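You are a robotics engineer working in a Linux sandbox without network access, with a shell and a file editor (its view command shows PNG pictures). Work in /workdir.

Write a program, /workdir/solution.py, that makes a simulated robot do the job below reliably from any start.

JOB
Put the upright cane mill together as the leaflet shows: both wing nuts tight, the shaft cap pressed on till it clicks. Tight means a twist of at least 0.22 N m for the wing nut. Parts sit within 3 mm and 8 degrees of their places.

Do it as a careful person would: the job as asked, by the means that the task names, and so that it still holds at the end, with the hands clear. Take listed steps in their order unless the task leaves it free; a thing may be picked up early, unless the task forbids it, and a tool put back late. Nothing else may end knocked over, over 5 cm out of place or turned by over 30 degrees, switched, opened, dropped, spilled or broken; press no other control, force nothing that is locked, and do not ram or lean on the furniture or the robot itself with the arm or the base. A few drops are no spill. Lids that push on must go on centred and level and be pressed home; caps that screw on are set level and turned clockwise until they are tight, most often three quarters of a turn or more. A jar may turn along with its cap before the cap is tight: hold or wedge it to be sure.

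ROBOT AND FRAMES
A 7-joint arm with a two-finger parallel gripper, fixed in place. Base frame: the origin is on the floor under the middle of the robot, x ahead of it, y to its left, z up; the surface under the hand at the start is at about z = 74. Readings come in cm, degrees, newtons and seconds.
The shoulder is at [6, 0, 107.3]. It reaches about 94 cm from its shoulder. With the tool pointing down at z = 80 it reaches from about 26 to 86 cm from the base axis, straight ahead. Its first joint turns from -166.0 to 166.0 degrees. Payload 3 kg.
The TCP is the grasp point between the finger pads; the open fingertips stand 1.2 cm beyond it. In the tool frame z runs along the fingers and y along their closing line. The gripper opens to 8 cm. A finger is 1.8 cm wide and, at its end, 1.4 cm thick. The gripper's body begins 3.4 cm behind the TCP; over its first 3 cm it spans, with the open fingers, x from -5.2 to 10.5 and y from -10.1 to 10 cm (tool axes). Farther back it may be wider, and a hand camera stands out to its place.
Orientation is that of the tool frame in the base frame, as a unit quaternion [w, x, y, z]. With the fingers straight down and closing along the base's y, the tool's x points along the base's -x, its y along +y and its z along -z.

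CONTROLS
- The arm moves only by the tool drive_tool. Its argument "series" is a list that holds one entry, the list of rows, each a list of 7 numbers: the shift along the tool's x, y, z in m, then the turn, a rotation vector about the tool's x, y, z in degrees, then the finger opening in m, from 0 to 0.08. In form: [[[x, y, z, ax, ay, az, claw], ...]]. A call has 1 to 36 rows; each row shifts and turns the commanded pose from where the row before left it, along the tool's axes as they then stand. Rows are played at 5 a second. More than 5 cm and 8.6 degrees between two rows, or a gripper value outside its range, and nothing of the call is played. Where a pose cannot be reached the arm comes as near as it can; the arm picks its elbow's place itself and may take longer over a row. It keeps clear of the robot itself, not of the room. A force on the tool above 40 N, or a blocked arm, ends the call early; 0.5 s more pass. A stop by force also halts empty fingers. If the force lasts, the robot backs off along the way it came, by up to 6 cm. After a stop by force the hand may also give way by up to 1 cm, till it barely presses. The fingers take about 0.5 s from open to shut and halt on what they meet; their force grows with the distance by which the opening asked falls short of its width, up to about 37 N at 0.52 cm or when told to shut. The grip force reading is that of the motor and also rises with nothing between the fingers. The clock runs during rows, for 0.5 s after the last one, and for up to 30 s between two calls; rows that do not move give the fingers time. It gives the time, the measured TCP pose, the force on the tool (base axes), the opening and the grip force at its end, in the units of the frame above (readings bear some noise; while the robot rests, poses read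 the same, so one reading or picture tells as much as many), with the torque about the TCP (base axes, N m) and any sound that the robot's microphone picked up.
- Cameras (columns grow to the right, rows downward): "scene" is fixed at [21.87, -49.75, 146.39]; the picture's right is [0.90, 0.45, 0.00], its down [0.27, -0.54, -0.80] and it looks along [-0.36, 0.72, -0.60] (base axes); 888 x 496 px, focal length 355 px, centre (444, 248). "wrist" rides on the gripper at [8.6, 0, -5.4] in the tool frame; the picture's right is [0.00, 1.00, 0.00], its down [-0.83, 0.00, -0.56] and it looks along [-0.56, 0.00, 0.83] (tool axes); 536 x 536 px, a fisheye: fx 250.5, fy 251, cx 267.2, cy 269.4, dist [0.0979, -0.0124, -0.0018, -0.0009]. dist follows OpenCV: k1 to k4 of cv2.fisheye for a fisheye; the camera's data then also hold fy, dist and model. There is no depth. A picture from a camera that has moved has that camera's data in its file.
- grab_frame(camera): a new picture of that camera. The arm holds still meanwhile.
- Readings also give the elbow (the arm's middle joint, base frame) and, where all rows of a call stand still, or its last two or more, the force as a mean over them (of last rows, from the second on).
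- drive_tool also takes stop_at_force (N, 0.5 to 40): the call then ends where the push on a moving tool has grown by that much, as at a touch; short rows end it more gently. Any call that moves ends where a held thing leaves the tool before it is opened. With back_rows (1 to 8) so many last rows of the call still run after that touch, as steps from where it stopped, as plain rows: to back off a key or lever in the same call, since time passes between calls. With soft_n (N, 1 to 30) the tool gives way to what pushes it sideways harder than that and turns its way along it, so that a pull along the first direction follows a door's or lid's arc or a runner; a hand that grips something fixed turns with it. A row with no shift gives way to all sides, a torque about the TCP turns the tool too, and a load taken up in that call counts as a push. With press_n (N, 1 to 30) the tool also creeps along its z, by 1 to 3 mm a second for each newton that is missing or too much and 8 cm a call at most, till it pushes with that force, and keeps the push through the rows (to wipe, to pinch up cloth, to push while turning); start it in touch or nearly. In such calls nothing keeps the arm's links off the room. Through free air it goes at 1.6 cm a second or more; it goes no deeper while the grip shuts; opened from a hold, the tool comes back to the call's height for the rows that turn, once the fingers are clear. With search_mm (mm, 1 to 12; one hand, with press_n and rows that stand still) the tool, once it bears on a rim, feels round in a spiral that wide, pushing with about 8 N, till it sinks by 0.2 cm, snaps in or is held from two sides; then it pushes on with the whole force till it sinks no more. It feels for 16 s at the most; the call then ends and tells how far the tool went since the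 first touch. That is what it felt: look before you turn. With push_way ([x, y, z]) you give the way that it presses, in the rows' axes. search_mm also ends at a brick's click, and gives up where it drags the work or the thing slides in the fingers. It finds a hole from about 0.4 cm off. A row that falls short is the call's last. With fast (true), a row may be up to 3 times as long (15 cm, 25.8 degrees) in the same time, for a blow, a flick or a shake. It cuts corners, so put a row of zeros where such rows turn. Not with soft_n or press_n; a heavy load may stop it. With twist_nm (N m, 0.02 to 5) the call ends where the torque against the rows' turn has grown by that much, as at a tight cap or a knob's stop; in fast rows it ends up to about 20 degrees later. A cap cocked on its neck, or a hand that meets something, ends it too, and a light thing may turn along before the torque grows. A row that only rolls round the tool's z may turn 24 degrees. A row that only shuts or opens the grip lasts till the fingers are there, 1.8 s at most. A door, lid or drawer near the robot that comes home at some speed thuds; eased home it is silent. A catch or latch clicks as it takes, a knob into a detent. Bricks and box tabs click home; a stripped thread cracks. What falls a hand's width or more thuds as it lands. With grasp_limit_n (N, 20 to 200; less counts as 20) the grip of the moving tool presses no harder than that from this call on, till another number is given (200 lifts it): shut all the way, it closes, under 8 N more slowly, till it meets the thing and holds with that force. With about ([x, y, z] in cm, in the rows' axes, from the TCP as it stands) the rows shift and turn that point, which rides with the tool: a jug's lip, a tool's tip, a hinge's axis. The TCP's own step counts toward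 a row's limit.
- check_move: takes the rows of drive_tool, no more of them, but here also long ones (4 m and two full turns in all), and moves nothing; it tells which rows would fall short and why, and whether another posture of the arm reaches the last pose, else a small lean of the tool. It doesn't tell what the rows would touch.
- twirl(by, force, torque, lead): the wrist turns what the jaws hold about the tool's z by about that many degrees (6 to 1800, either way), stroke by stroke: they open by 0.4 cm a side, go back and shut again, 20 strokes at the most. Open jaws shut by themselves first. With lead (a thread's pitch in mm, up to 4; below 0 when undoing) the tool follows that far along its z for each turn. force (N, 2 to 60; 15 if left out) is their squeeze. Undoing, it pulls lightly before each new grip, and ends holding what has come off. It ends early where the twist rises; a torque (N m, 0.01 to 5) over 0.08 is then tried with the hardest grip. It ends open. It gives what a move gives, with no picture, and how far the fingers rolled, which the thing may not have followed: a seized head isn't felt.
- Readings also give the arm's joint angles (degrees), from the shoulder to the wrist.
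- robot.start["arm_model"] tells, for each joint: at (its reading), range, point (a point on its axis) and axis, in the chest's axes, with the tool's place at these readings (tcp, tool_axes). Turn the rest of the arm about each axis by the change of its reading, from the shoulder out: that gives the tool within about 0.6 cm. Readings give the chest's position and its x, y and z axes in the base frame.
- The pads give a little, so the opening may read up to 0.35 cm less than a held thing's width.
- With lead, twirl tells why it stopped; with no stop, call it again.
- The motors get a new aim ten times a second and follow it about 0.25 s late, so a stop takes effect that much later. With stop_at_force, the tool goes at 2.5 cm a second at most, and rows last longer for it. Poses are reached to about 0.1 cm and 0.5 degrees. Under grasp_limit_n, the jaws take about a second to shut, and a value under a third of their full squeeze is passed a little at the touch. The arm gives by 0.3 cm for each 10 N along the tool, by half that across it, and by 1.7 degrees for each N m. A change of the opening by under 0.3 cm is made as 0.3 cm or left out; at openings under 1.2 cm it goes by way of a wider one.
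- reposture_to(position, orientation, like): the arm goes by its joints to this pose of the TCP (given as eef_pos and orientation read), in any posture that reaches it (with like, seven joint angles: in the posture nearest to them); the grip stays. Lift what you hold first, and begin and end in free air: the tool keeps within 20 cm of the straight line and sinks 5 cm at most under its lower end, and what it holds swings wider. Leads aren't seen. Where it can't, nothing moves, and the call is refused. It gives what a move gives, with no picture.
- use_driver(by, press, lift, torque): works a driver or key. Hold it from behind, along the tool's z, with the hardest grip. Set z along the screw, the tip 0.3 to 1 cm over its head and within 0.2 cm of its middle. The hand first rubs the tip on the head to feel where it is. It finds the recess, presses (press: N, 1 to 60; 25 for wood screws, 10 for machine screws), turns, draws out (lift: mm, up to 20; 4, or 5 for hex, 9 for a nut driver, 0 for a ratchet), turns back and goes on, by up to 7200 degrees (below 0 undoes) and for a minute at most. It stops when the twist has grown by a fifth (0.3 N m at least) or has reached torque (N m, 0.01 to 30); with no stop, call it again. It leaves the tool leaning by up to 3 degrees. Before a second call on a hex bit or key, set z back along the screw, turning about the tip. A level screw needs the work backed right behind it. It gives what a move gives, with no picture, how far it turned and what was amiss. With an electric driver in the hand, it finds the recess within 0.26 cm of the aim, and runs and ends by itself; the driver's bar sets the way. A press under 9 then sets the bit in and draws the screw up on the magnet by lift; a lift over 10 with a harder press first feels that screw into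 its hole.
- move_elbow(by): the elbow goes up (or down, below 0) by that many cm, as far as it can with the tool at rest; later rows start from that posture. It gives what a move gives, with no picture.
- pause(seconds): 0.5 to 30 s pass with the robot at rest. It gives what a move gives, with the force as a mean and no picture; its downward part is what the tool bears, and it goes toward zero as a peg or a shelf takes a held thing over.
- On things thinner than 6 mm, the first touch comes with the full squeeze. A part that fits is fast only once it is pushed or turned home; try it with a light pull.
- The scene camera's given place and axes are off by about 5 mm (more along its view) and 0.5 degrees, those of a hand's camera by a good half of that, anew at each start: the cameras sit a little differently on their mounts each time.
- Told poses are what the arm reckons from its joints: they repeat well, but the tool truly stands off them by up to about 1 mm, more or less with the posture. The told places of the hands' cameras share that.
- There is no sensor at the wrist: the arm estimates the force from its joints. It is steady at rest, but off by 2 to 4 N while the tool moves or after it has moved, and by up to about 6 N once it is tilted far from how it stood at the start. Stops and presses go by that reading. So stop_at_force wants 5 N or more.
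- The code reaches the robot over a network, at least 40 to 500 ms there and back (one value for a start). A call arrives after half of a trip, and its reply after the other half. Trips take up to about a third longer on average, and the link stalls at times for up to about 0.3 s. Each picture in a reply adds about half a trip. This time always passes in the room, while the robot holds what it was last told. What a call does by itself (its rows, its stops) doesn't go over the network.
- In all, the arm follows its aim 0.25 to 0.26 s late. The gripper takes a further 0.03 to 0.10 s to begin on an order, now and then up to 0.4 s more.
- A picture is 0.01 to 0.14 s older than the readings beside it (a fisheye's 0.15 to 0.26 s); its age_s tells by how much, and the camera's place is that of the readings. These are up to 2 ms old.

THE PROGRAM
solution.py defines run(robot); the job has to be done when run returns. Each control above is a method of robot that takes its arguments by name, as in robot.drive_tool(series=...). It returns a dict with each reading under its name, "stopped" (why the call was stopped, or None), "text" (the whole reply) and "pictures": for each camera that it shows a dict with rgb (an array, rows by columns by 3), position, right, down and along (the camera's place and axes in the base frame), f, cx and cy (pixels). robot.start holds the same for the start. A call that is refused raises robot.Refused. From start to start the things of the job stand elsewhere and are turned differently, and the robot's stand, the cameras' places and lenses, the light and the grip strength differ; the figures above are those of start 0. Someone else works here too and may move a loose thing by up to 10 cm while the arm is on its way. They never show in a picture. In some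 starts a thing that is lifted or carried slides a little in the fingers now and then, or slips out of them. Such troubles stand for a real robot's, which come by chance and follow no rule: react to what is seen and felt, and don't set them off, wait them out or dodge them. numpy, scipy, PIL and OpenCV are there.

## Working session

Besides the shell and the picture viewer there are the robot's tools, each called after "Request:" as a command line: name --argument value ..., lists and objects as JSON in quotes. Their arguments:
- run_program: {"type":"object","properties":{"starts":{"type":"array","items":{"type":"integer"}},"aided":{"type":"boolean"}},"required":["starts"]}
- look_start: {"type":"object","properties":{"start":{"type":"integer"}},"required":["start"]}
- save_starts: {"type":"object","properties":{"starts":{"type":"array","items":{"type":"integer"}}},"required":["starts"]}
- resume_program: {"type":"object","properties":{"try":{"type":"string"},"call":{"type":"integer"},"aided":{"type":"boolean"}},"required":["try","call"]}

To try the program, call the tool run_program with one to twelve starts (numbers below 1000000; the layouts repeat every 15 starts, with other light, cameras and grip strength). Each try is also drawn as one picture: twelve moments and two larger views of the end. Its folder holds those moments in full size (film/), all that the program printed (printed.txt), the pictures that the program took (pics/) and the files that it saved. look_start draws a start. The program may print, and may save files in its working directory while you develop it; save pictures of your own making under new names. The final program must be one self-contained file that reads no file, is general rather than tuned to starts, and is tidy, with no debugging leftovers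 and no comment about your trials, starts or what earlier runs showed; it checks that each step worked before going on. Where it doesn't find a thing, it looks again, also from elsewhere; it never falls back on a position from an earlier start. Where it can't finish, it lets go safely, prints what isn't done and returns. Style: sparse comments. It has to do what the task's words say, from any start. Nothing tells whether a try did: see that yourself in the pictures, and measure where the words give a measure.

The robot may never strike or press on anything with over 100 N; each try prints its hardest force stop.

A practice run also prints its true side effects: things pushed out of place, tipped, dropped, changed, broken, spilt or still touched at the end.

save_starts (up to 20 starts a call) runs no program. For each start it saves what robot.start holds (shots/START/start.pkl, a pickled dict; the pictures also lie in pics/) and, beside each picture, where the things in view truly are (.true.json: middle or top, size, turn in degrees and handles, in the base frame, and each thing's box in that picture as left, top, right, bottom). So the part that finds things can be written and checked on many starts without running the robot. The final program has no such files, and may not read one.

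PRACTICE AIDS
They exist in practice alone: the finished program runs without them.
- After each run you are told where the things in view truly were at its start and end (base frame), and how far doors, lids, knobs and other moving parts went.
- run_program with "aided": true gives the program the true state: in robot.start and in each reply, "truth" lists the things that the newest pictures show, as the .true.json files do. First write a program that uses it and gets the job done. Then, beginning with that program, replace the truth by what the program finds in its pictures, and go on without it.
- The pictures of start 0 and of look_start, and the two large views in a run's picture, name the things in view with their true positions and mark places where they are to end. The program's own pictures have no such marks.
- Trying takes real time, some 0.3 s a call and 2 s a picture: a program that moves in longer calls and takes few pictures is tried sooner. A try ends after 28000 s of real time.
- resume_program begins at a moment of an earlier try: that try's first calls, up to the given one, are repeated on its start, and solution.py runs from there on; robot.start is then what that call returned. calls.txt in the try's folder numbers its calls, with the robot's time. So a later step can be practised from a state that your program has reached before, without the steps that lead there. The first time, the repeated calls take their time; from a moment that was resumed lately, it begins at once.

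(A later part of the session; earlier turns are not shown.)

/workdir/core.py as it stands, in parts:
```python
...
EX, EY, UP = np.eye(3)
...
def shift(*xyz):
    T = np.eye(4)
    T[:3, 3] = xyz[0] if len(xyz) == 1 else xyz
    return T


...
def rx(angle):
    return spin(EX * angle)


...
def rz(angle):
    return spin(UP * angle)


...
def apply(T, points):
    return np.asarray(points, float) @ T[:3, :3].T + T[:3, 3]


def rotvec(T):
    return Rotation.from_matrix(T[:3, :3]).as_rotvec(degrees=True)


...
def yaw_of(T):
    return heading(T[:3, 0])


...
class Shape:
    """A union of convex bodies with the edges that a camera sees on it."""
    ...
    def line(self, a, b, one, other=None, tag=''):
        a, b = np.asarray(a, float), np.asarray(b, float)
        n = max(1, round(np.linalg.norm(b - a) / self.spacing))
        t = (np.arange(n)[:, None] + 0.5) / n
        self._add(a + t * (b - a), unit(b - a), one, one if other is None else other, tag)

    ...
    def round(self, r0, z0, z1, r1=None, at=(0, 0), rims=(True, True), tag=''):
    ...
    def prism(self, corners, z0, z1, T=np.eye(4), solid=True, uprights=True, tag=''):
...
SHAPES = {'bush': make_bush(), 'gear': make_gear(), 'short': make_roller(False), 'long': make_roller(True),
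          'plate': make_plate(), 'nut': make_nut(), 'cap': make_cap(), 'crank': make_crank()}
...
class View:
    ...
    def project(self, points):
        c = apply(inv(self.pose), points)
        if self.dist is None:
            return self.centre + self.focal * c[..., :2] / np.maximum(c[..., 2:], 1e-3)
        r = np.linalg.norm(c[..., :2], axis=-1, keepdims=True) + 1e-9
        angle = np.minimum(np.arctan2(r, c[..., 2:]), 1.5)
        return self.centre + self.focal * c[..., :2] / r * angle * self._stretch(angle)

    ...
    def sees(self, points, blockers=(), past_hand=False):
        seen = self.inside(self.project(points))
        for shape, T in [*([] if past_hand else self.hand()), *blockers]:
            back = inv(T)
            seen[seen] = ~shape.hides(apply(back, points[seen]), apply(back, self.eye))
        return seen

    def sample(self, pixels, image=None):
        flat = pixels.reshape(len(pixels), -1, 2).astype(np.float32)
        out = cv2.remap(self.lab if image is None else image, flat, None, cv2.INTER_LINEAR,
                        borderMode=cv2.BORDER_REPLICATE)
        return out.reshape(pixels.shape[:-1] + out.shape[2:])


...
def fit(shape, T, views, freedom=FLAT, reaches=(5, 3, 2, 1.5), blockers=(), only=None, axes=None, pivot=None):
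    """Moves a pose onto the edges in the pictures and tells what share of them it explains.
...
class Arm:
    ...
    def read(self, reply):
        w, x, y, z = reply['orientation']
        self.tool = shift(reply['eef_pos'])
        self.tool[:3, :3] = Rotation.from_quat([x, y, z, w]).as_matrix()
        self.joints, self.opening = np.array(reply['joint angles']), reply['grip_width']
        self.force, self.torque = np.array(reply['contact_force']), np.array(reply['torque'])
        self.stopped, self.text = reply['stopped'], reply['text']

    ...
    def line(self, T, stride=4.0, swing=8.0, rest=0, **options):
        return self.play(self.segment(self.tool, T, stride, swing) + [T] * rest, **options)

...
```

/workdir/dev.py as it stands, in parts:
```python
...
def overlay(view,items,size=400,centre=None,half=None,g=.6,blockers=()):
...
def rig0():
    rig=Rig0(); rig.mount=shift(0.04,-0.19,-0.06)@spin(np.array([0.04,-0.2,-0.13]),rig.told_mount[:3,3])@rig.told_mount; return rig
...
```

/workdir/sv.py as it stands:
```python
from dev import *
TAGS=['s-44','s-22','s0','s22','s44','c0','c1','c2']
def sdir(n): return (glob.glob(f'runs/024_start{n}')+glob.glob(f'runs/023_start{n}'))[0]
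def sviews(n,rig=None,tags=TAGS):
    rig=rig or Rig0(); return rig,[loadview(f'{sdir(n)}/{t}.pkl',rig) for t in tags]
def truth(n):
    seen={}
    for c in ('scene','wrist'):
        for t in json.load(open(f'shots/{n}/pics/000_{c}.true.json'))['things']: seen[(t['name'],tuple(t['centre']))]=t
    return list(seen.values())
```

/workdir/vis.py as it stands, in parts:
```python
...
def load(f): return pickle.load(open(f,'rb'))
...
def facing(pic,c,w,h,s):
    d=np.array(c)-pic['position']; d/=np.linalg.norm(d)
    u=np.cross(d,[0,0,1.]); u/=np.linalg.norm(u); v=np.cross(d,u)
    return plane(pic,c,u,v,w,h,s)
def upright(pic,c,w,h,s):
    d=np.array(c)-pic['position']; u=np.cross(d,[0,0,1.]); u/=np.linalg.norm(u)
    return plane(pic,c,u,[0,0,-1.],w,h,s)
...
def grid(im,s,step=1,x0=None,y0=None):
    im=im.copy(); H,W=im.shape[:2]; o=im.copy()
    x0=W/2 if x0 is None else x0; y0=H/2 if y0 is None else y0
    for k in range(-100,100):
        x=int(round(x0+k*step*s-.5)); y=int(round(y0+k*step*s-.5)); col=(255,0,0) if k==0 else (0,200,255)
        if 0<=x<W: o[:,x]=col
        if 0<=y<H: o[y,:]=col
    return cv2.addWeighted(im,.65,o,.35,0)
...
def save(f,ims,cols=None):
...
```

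View /workdir/v/a.png

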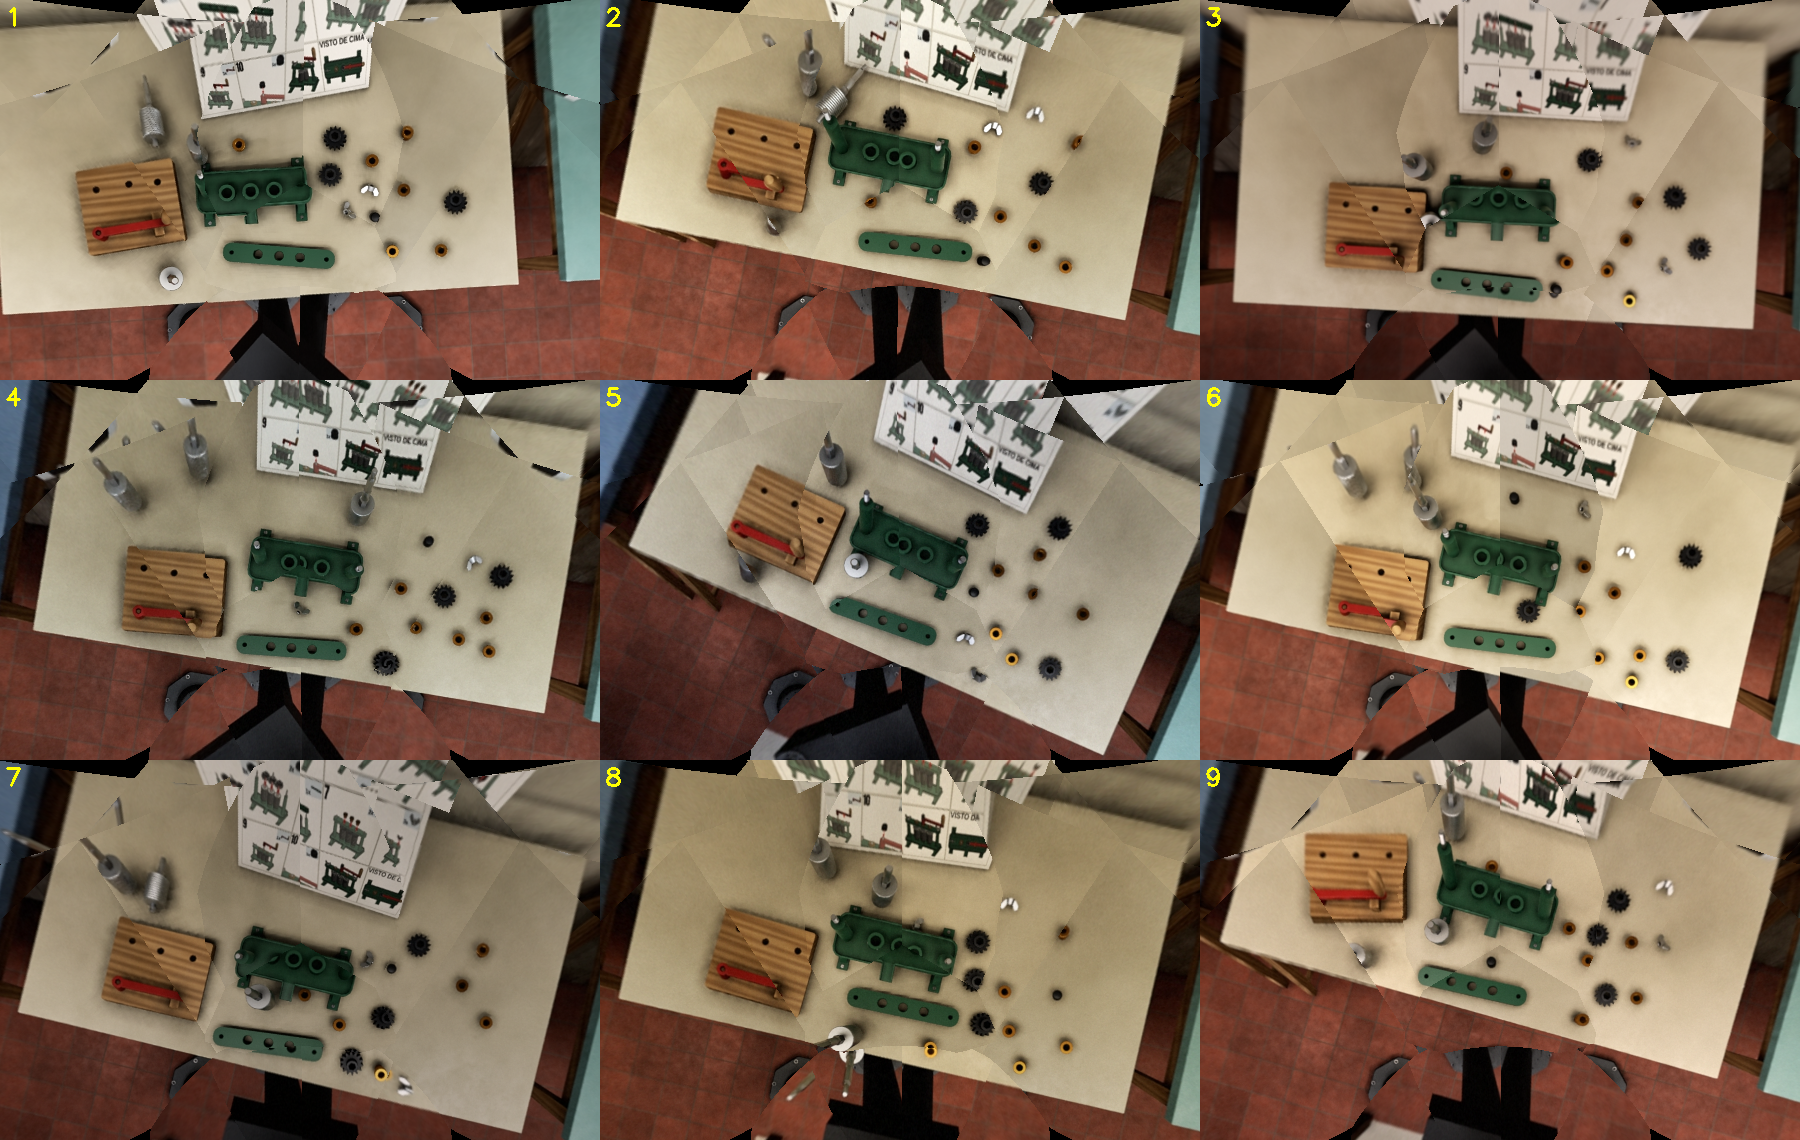

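```bash
cd /workdir && cat > e3.py <<'E'
from sv import *
import matplotlib; matplotlib.use('Agg'); import matplotlib.pyplot as plt
K={'bronze bush':('bush',1.1),'black gear':('gear',1.1),'short roller':('short',6.55),'long drive roller':('long',8.6),'green bridge plate':('plate',.7),'wing nut':('nut',1.2)}
data={}
for n in range(15):
    rig,vs=sviews(n); tr=truth(n)
    for v in vs:
        L=np.log(cv2.GaussianBlur(v.rgb.astype(np.float32),(0,0),0.7)+6)
        f=np.dstack([L[...,0]-L[...,1],L[...,2]-L[...,1],L.mean(-1)])
        c=np.mean([t['centre'] for t in tr],0)
        P=c*[1,1,0]+UP*74+np.c_[np.random.uniform(-25,25,(3000,2)),np.zeros(3000)]
        P=P[v.sees(P)]; s=v.sample(v.project(P),f); s=s[s[:,2]>np.percentile(s[:,2],45)]; tab=np.median(s,0)
        data.setdefault('tab',[]).append(tab[None]); data.setdefault('all',[]).append(v.sample(v.project(P),f)[::20]-tab)
        for t in tr:
            if t['name'] not in K: continue
            k,h=K[t['name']]
            if t['tilt'] and k!='nut': continue
            T=shift(t['centre'])@rz(t['yaw'])@rx(t['tilt'])@shift(0,0,-h)
            p=SHAPES[k].points; p=p[np.random.choice(len(p),60)]
            p=p*[.75,.75,1] if k!='plate' else p*[.9,.8,1]
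            if k in('short','long'): p=p[(p[:,2]>3)&(p[:,2]<7.5)]; k='roller'
            p=apply(T,p); p=p[v.sees(p)]
            if len(p): data.setdefault(k,[]).append(v.sample(v.project(p),f)-tab)
fig,ax=plt.subplots(2,7,figsize=(21,7))
for i,k in enumerate(data):
    d=np.vstack(data[k])
    if k=='tab': ax[0,i].plot(d[:,0],d[:,1],'.'); ax[1,i].plot(d[:,1],np.exp(d[:,2]),'.')
    else:
        ax[0,i].hist2d(d[:,0],d[:,1],bins=80,range=[[-1,1],[-1.5,.6]],norm=matplotlib.colors.PowerNorm(.4)); ax[1,i].hist2d(d[:,1],d[:,2],bins=80,range=[[-1.5,.6],[-3.3,.7]],norm=matplotlib.colors.PowerNorm(.4))
    ax[0,i].set_title(k); ax[0,i].grid(alpha=.3); ax[1,i].grid(alpha=.3)
plt.tight_layout(); plt.savefig('v/a.png',dpi=80)
E
python3 e3.py
```

```text
Traceback (most recent call last):
  File "/workdir/e3.py", line 2, in <module>
    import matplotlib; matplotlib.use('Agg'); import matplotlib.pyplot as plt
    ^^^^^^^^^^^^^^^^^
ModuleNotFoundError: No module named 'matplotlib'
```

View /workdir/v/a.png

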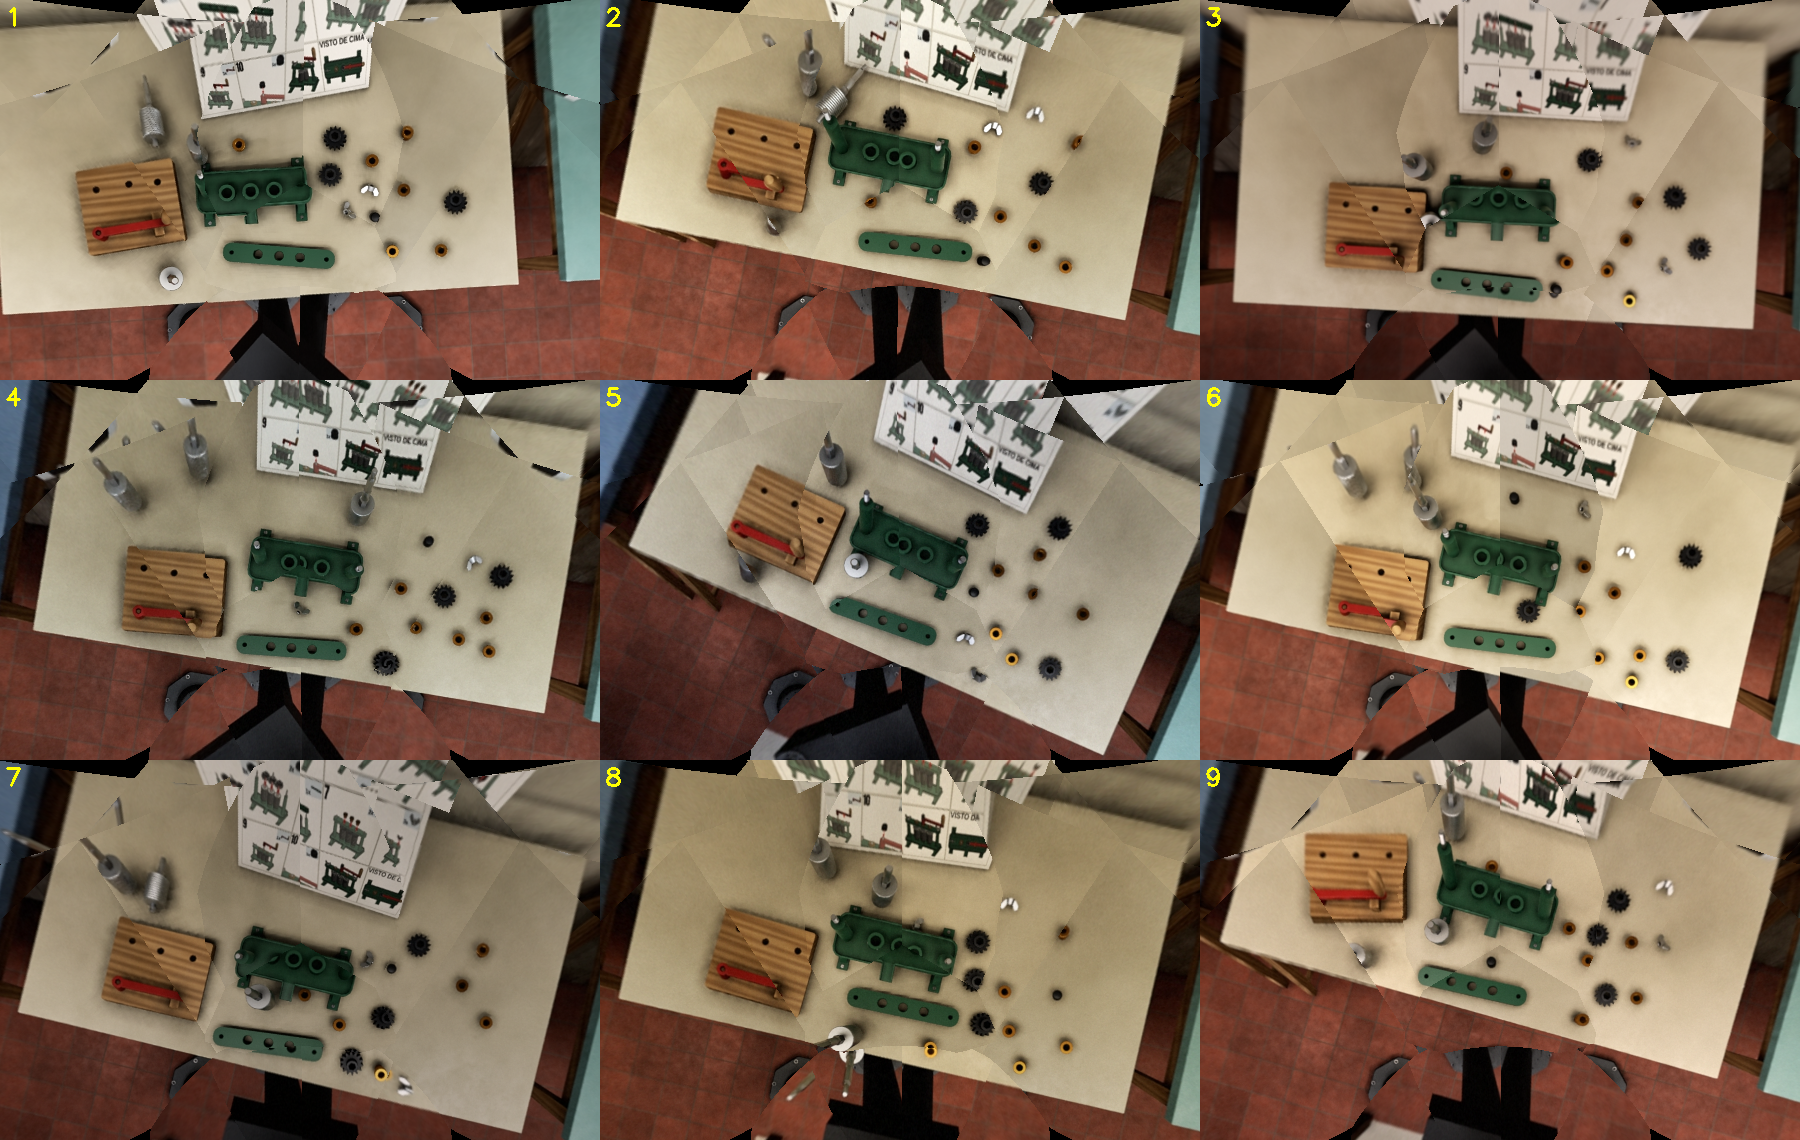

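```bash
cd /workdir && rm v/a.png && python3 - <<'E'
s=open('e3.py').read().replace("import matplotlib; matplotlib.use('Agg'); import matplotlib.pyplot as plt\n","")
s=s[:s.index('fig,ax')]+'''
def hist(x,y,rx_,ry_,t):
    H=np.histogram2d(y,x,bins=60,range=[ry_,rx_])[0][::-1]; H=(255*(H/H.max())**.4).astype(np.uint8)
    im=cv2.applyColorMap(cv2.resize(H,(240,240),interpolation=0),cv2.COLORMAP_VIRIDIS)[...,::-1].copy()
    for g in np.arange(-4,2,.5):
        X=int((g-rx_[0])/(rx_[1]-rx_[0])*240); Y=int(240-(g-ry_[0])/(ry_[1]-ry_[0])*240); c=(255,80,80) if g==0 else (120,120,120)
        cv2.line(im,(X,0),(X,240),c); cv2.line(im,(0,Y),(240,Y),c)
    cv2.putText(im,t,(4,16),0,.5,(255,255,255),1); return im
D={k:np.vstack(v) for k,v in data.items()}
t=D.pop('tab'); print(t.reshape(15,8,3).mean(1).round(2).T, t.reshape(15,8,3).std(1).round(2).T,sep='\\n')
save('v/a.png',[hist(d[:,0],d[:,1],[-1,1],[-1.5,.6],k) for k,d in D.items()]+[hist(d[:,1],d[:,2],[-1.5,.6],[-3.3,.7],k) for k,d in D.items()],len(D))
'''
open('e3.py','w').write(s)
E
python3 e3.py
```

```text
[[ 0.05  0.07  0.08  0.11  0.05  0.05  0.08  0.09  0.11  0.11  0.03  0.02  0.06  0.09  0.04]
 [-0.17 -0.17 -0.22 -0.17 -0.17 -0.13 -0.21 -0.19 -0.28 -0.21 -0.14 -0.16 -0.19 -0.26 -0.14]
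 [ 5.04  5.12  5.13  5.07  5.03  5.05  5.21  4.9   4.94  5.14  5.16  5.21  5.26  4.91  5.15]]
[[0.   0.   0.01 0.   0.   0.   0.   0.   0.01 0.   0.   0.01 0.01 0.   0.  ]
 [0.01 0.01 0.01 0.01 0.01 0.01 0.03 0.01 0.01 0.   0.02 0.02 0.02 0.01 0.01]
 [0.07 0.05 0.09 0.13 0.08 0.12 0.13 0.04 0.12 0.06 0.12 0.12 0.08 0.09 0.11]]
```

View /workdir/v/a.png

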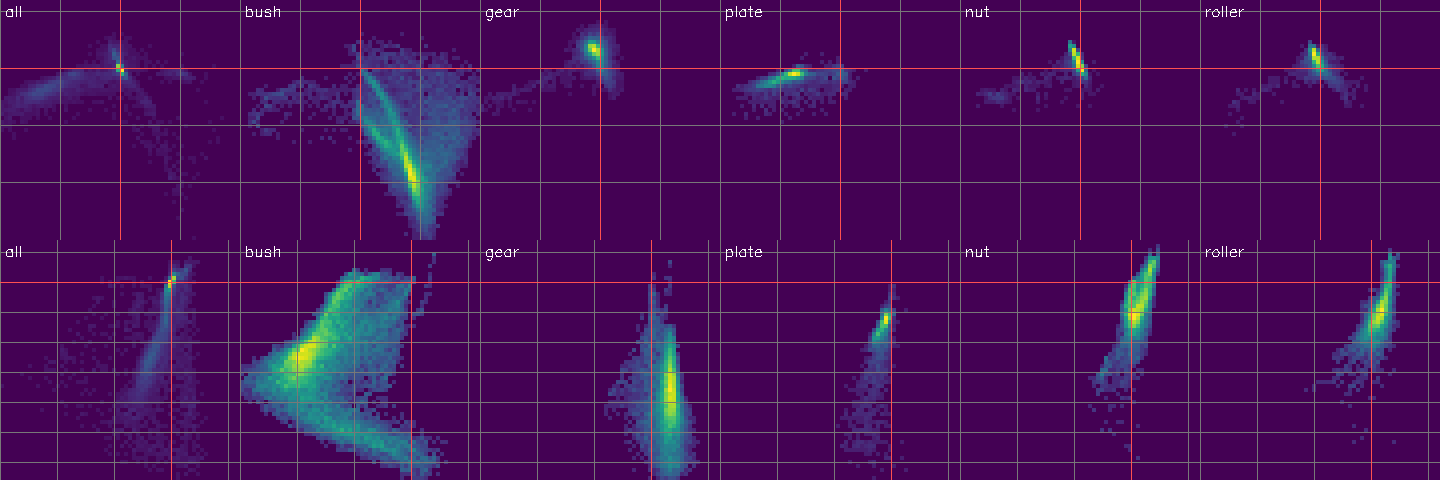

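```bash
cd /workdir && rm -f v/a.png && cat > e4.py <<'E'
from sv import *
def ramp(x,a,b): return np.clip((x-a)/(b-a),0,1)
def tones(v):
    L=np.log(cv2.GaussianBlur(v.rgb.astype(np.float32),(0,0),0.8)+6)
    return np.dstack([L[...,0]-L[...,1],L[...,2]-L[...,1],L.mean(-1)])
def classes(v,tab):
    f=tones(v); a,b=f[...,0]-tab[0],f[...,1]-tab[1]
    like=(np.abs(a)<.06)&(np.abs(b)<.06)&(f[...,2]>4.2)
    l=f[...,2]-np.median(f[...,2][like])
    cool=b-0.15*np.maximum(l,-1)
    neutral=ramp(np.abs(a+.03),.25,.15)
    return dict(green=ramp(a,-.15,-.3)*ramp(b,.2,.1),bronze=ramp(b-.1*l,-.15,-.35)*ramp(a,-.05,.05),red=ramp(a+.5*b,.4,.65),
      black=ramp(l,-.7,-1.2)*ramp(b,-.1,.03)*ramp(np.abs(a),.35,.2),steel=ramp(cool,.03,.1)*neutral*ramp(l,-1.5,-1),table=ramp(np.abs(cool),.09,.05)*ramp(np.abs(a),.13,.08)*ramp(l,-1,-.7))
ims=[]
for n,k in((5,2),(13,2),(3,2),(8,3)):
    rig,vs=sviews(n); v=vs[k]
    tr=truth(n); c=np.mean([t['centre'] for t in tr],0)
    P=c*[1,1,0]+UP*74+np.c_[np.random.uniform(-25,25,(3000,2)),np.zeros(3000)]
    P=P[v.sees(P)]; s=v.sample(v.project(P),tones(v)); s=s[s[:,2]>np.percentile(s[:,2],45)]; tab=np.median(s,0)
    C=classes(v,tab)
    col=dict(green=(0,200,0),bronze=(255,160,0),red=(255,0,0),black=(0,0,255),steel=(255,255,255),table=(70,70,70))
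    im=np.clip(sum(C[k][...,None]*col[k] for k in col),0,255).astype(np.uint8)
    ims+=[v.rgb[:400],im[:400]]
save('v/a.png',ims[0::2][:2]+ims[1::2][:2]+ims[0::2][2:]+ims[1::2][2:],4)
E
python3 e4.py
```

```text
(no output)
```

View /workdir/v/a.png

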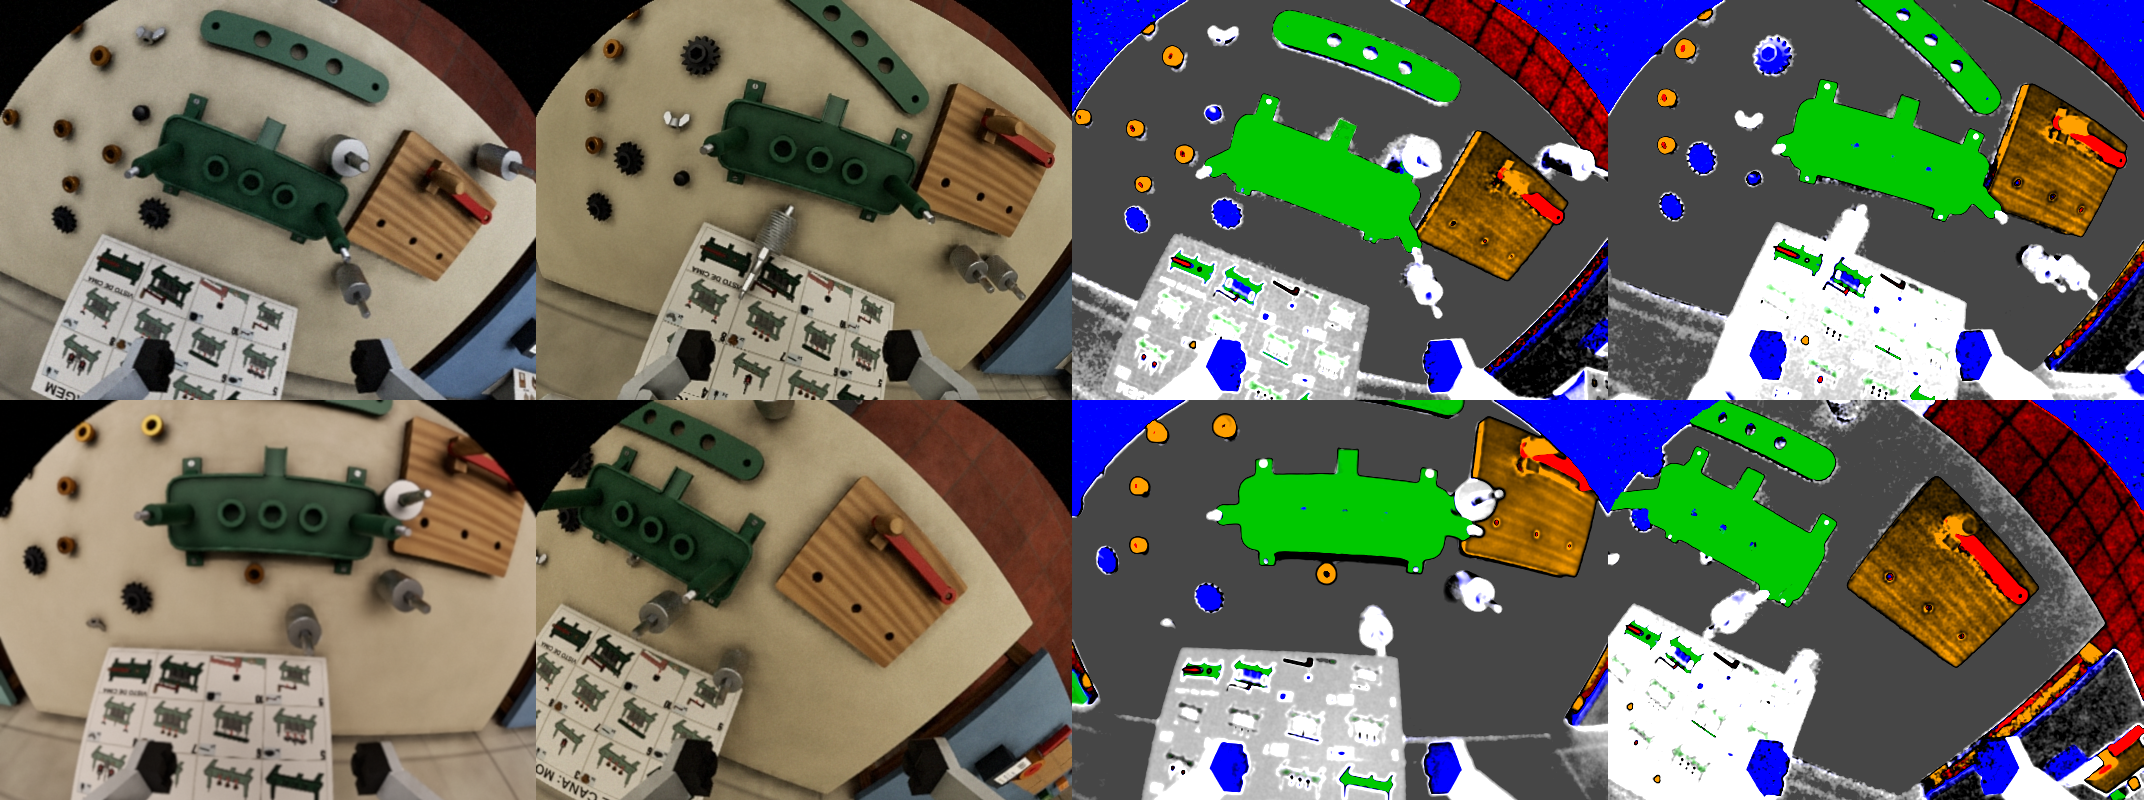

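```bash
cd /workdir && rm -f v/a.png && cat > e5.py <<'E'
from sv import *
import vis
rig,vs=sviews(0,rig0())
def leaf(w=21,h=29.7,lean=25):
    s=Shape(0.6,1.0); s.prism([(-w,0),(w,0),(w,h),(-w,h)],-0.3,0,rx(90-lean),uprights=False,tag='card'); return s
L=leaf(); T=shift(59.4,69.6,74)@rz(-42)
T,sh=fit(L,T,vs,(2,2,1,.5,0,.5),reaches=(15,10,6,4,2),axes=T,only='card top'); print(T[:3,3],rotvec(rz(-yaw_of(T))@T),yaw_of(T),sh)
def rack():
    s=Shape(0.4); s.prism([(-12,-11),(12,-11),(12,11),(-12,11)],0,2.6,tag='board'); return s
R=shift(14.9,70,74)@rz(-45)
ims=[overlay(vs[i],[(L,T)],500,g=1) for i in (2,6,7)]
def top(v,T,w,h,z,s=18):
    a=np.arange(-w,w,1/s); b=np.arange(h,-h,-1/s)
    P=apply(T,np.stack(np.broadcast_arrays(a[None],b[:,None],z),-1))
    return vis.grid(v.sample(v.project(P),v.rgb),s,2)
ims.append(top(vs[3],R,14,14,2.6))
d=glob.glob('runs/022*')[0]
for t in ('crank0_h0',): ims.append(load(f'{d}/{t}.pkl')['rgb'][:500,18:518])
sc=load('shots/0/start.pkl')['pictures']['scene']; ims.append(vis.facing(sc,[40,70,85],100,100,5))
save('v/a.png',ims,3)
E
python3 e5.py
```

```text
[59.45  70.249 73.665] [-2.474  0.043  0.001] -39.59522973877232 0.2819990022506568
```

View /workdir/v/a.png

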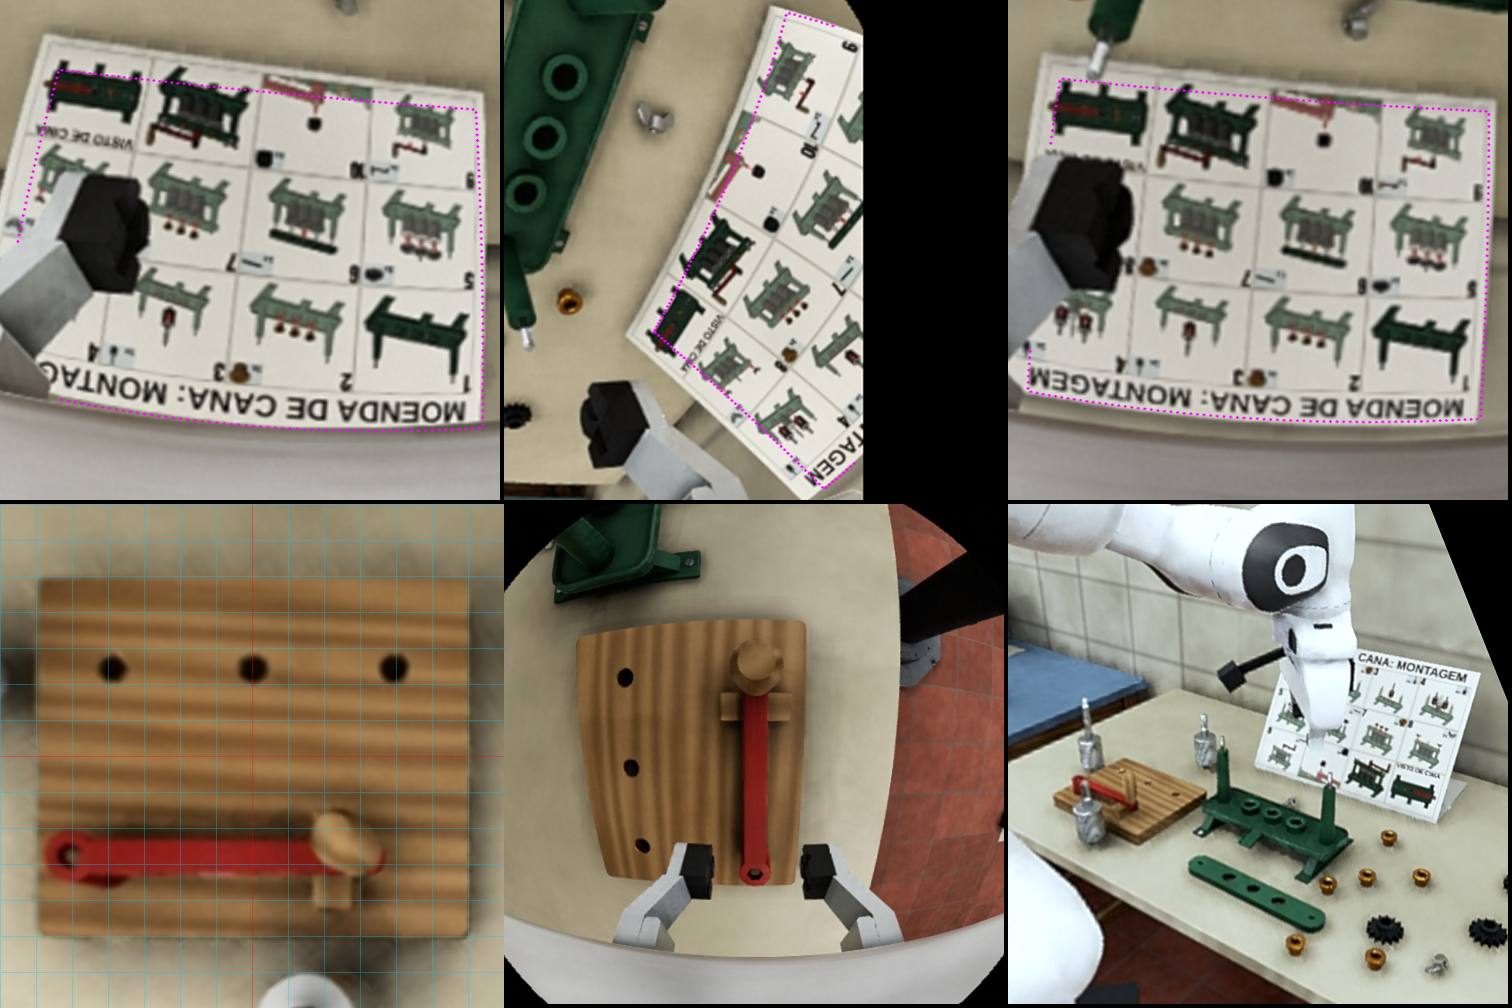

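```bash
cd /workdir && rm -f v/a.png && cat > e5.py <<'E'
from sv import *
import vis
rig,vs=sviews(0,rig0())
def leaf(w=21,h=29.7,lean=25):
    s=Shape(0.6,1.0); s.prism([(-w,0),(w,0),(w,h),(-w,h)],-0.3,0,rx(90-lean),uprights=False,tag='card'); return s
best=[]
for w in (20.6,21,21.4):
  for h in (29.7,31,32,33):
    for lean in (20,25):
        L=leaf(w,h,lean); T=shift(57.15,66.75,74)@rz(-41)
        T,sh=fit(L,T,vs,(2,2,.01,.3,0,.5),reaches=(10,6,4,2),axes=T,only='card top'); best.append((sh,w,h,lean-rotvec(rz(-yaw_of(T))@T)[0],T,L))
best.sort(key=lambda b:-b[0])
for b in best[:5]: print(np.round(b[:4],2),b[4][:3,3],yaw_of(b[4]))
T,L=best[0][4:]
ims=[overlay(vs[i],[(L,T)],500,g=1) for i in (2,6,7)]
ims.append(vis.upright(load(sdir(0)+'/s-44.pkl'),apply(T,[21,6,6]),25,25,20))
save('v/a.png',ims,4)
E
python3 e5.py
```

```text
[ 0.64 21.   33.   28.  ] [57.404 67.293 74.001] -42.22092817968176
[ 0.64 21.   33.   27.96] [57.412 67.289 74.001] -42.26413280874676
[ 0.63 21.   32.   28.2 ] [57.396 67.291 74.001] -42.21141652752066
[ 0.62 21.   32.   28.18] [57.403 67.286 74.001] -42.258705288147674
[ 0.62 21.   29.7  28.57] [57.363 67.28  74.   ] -42.218697840963095
```

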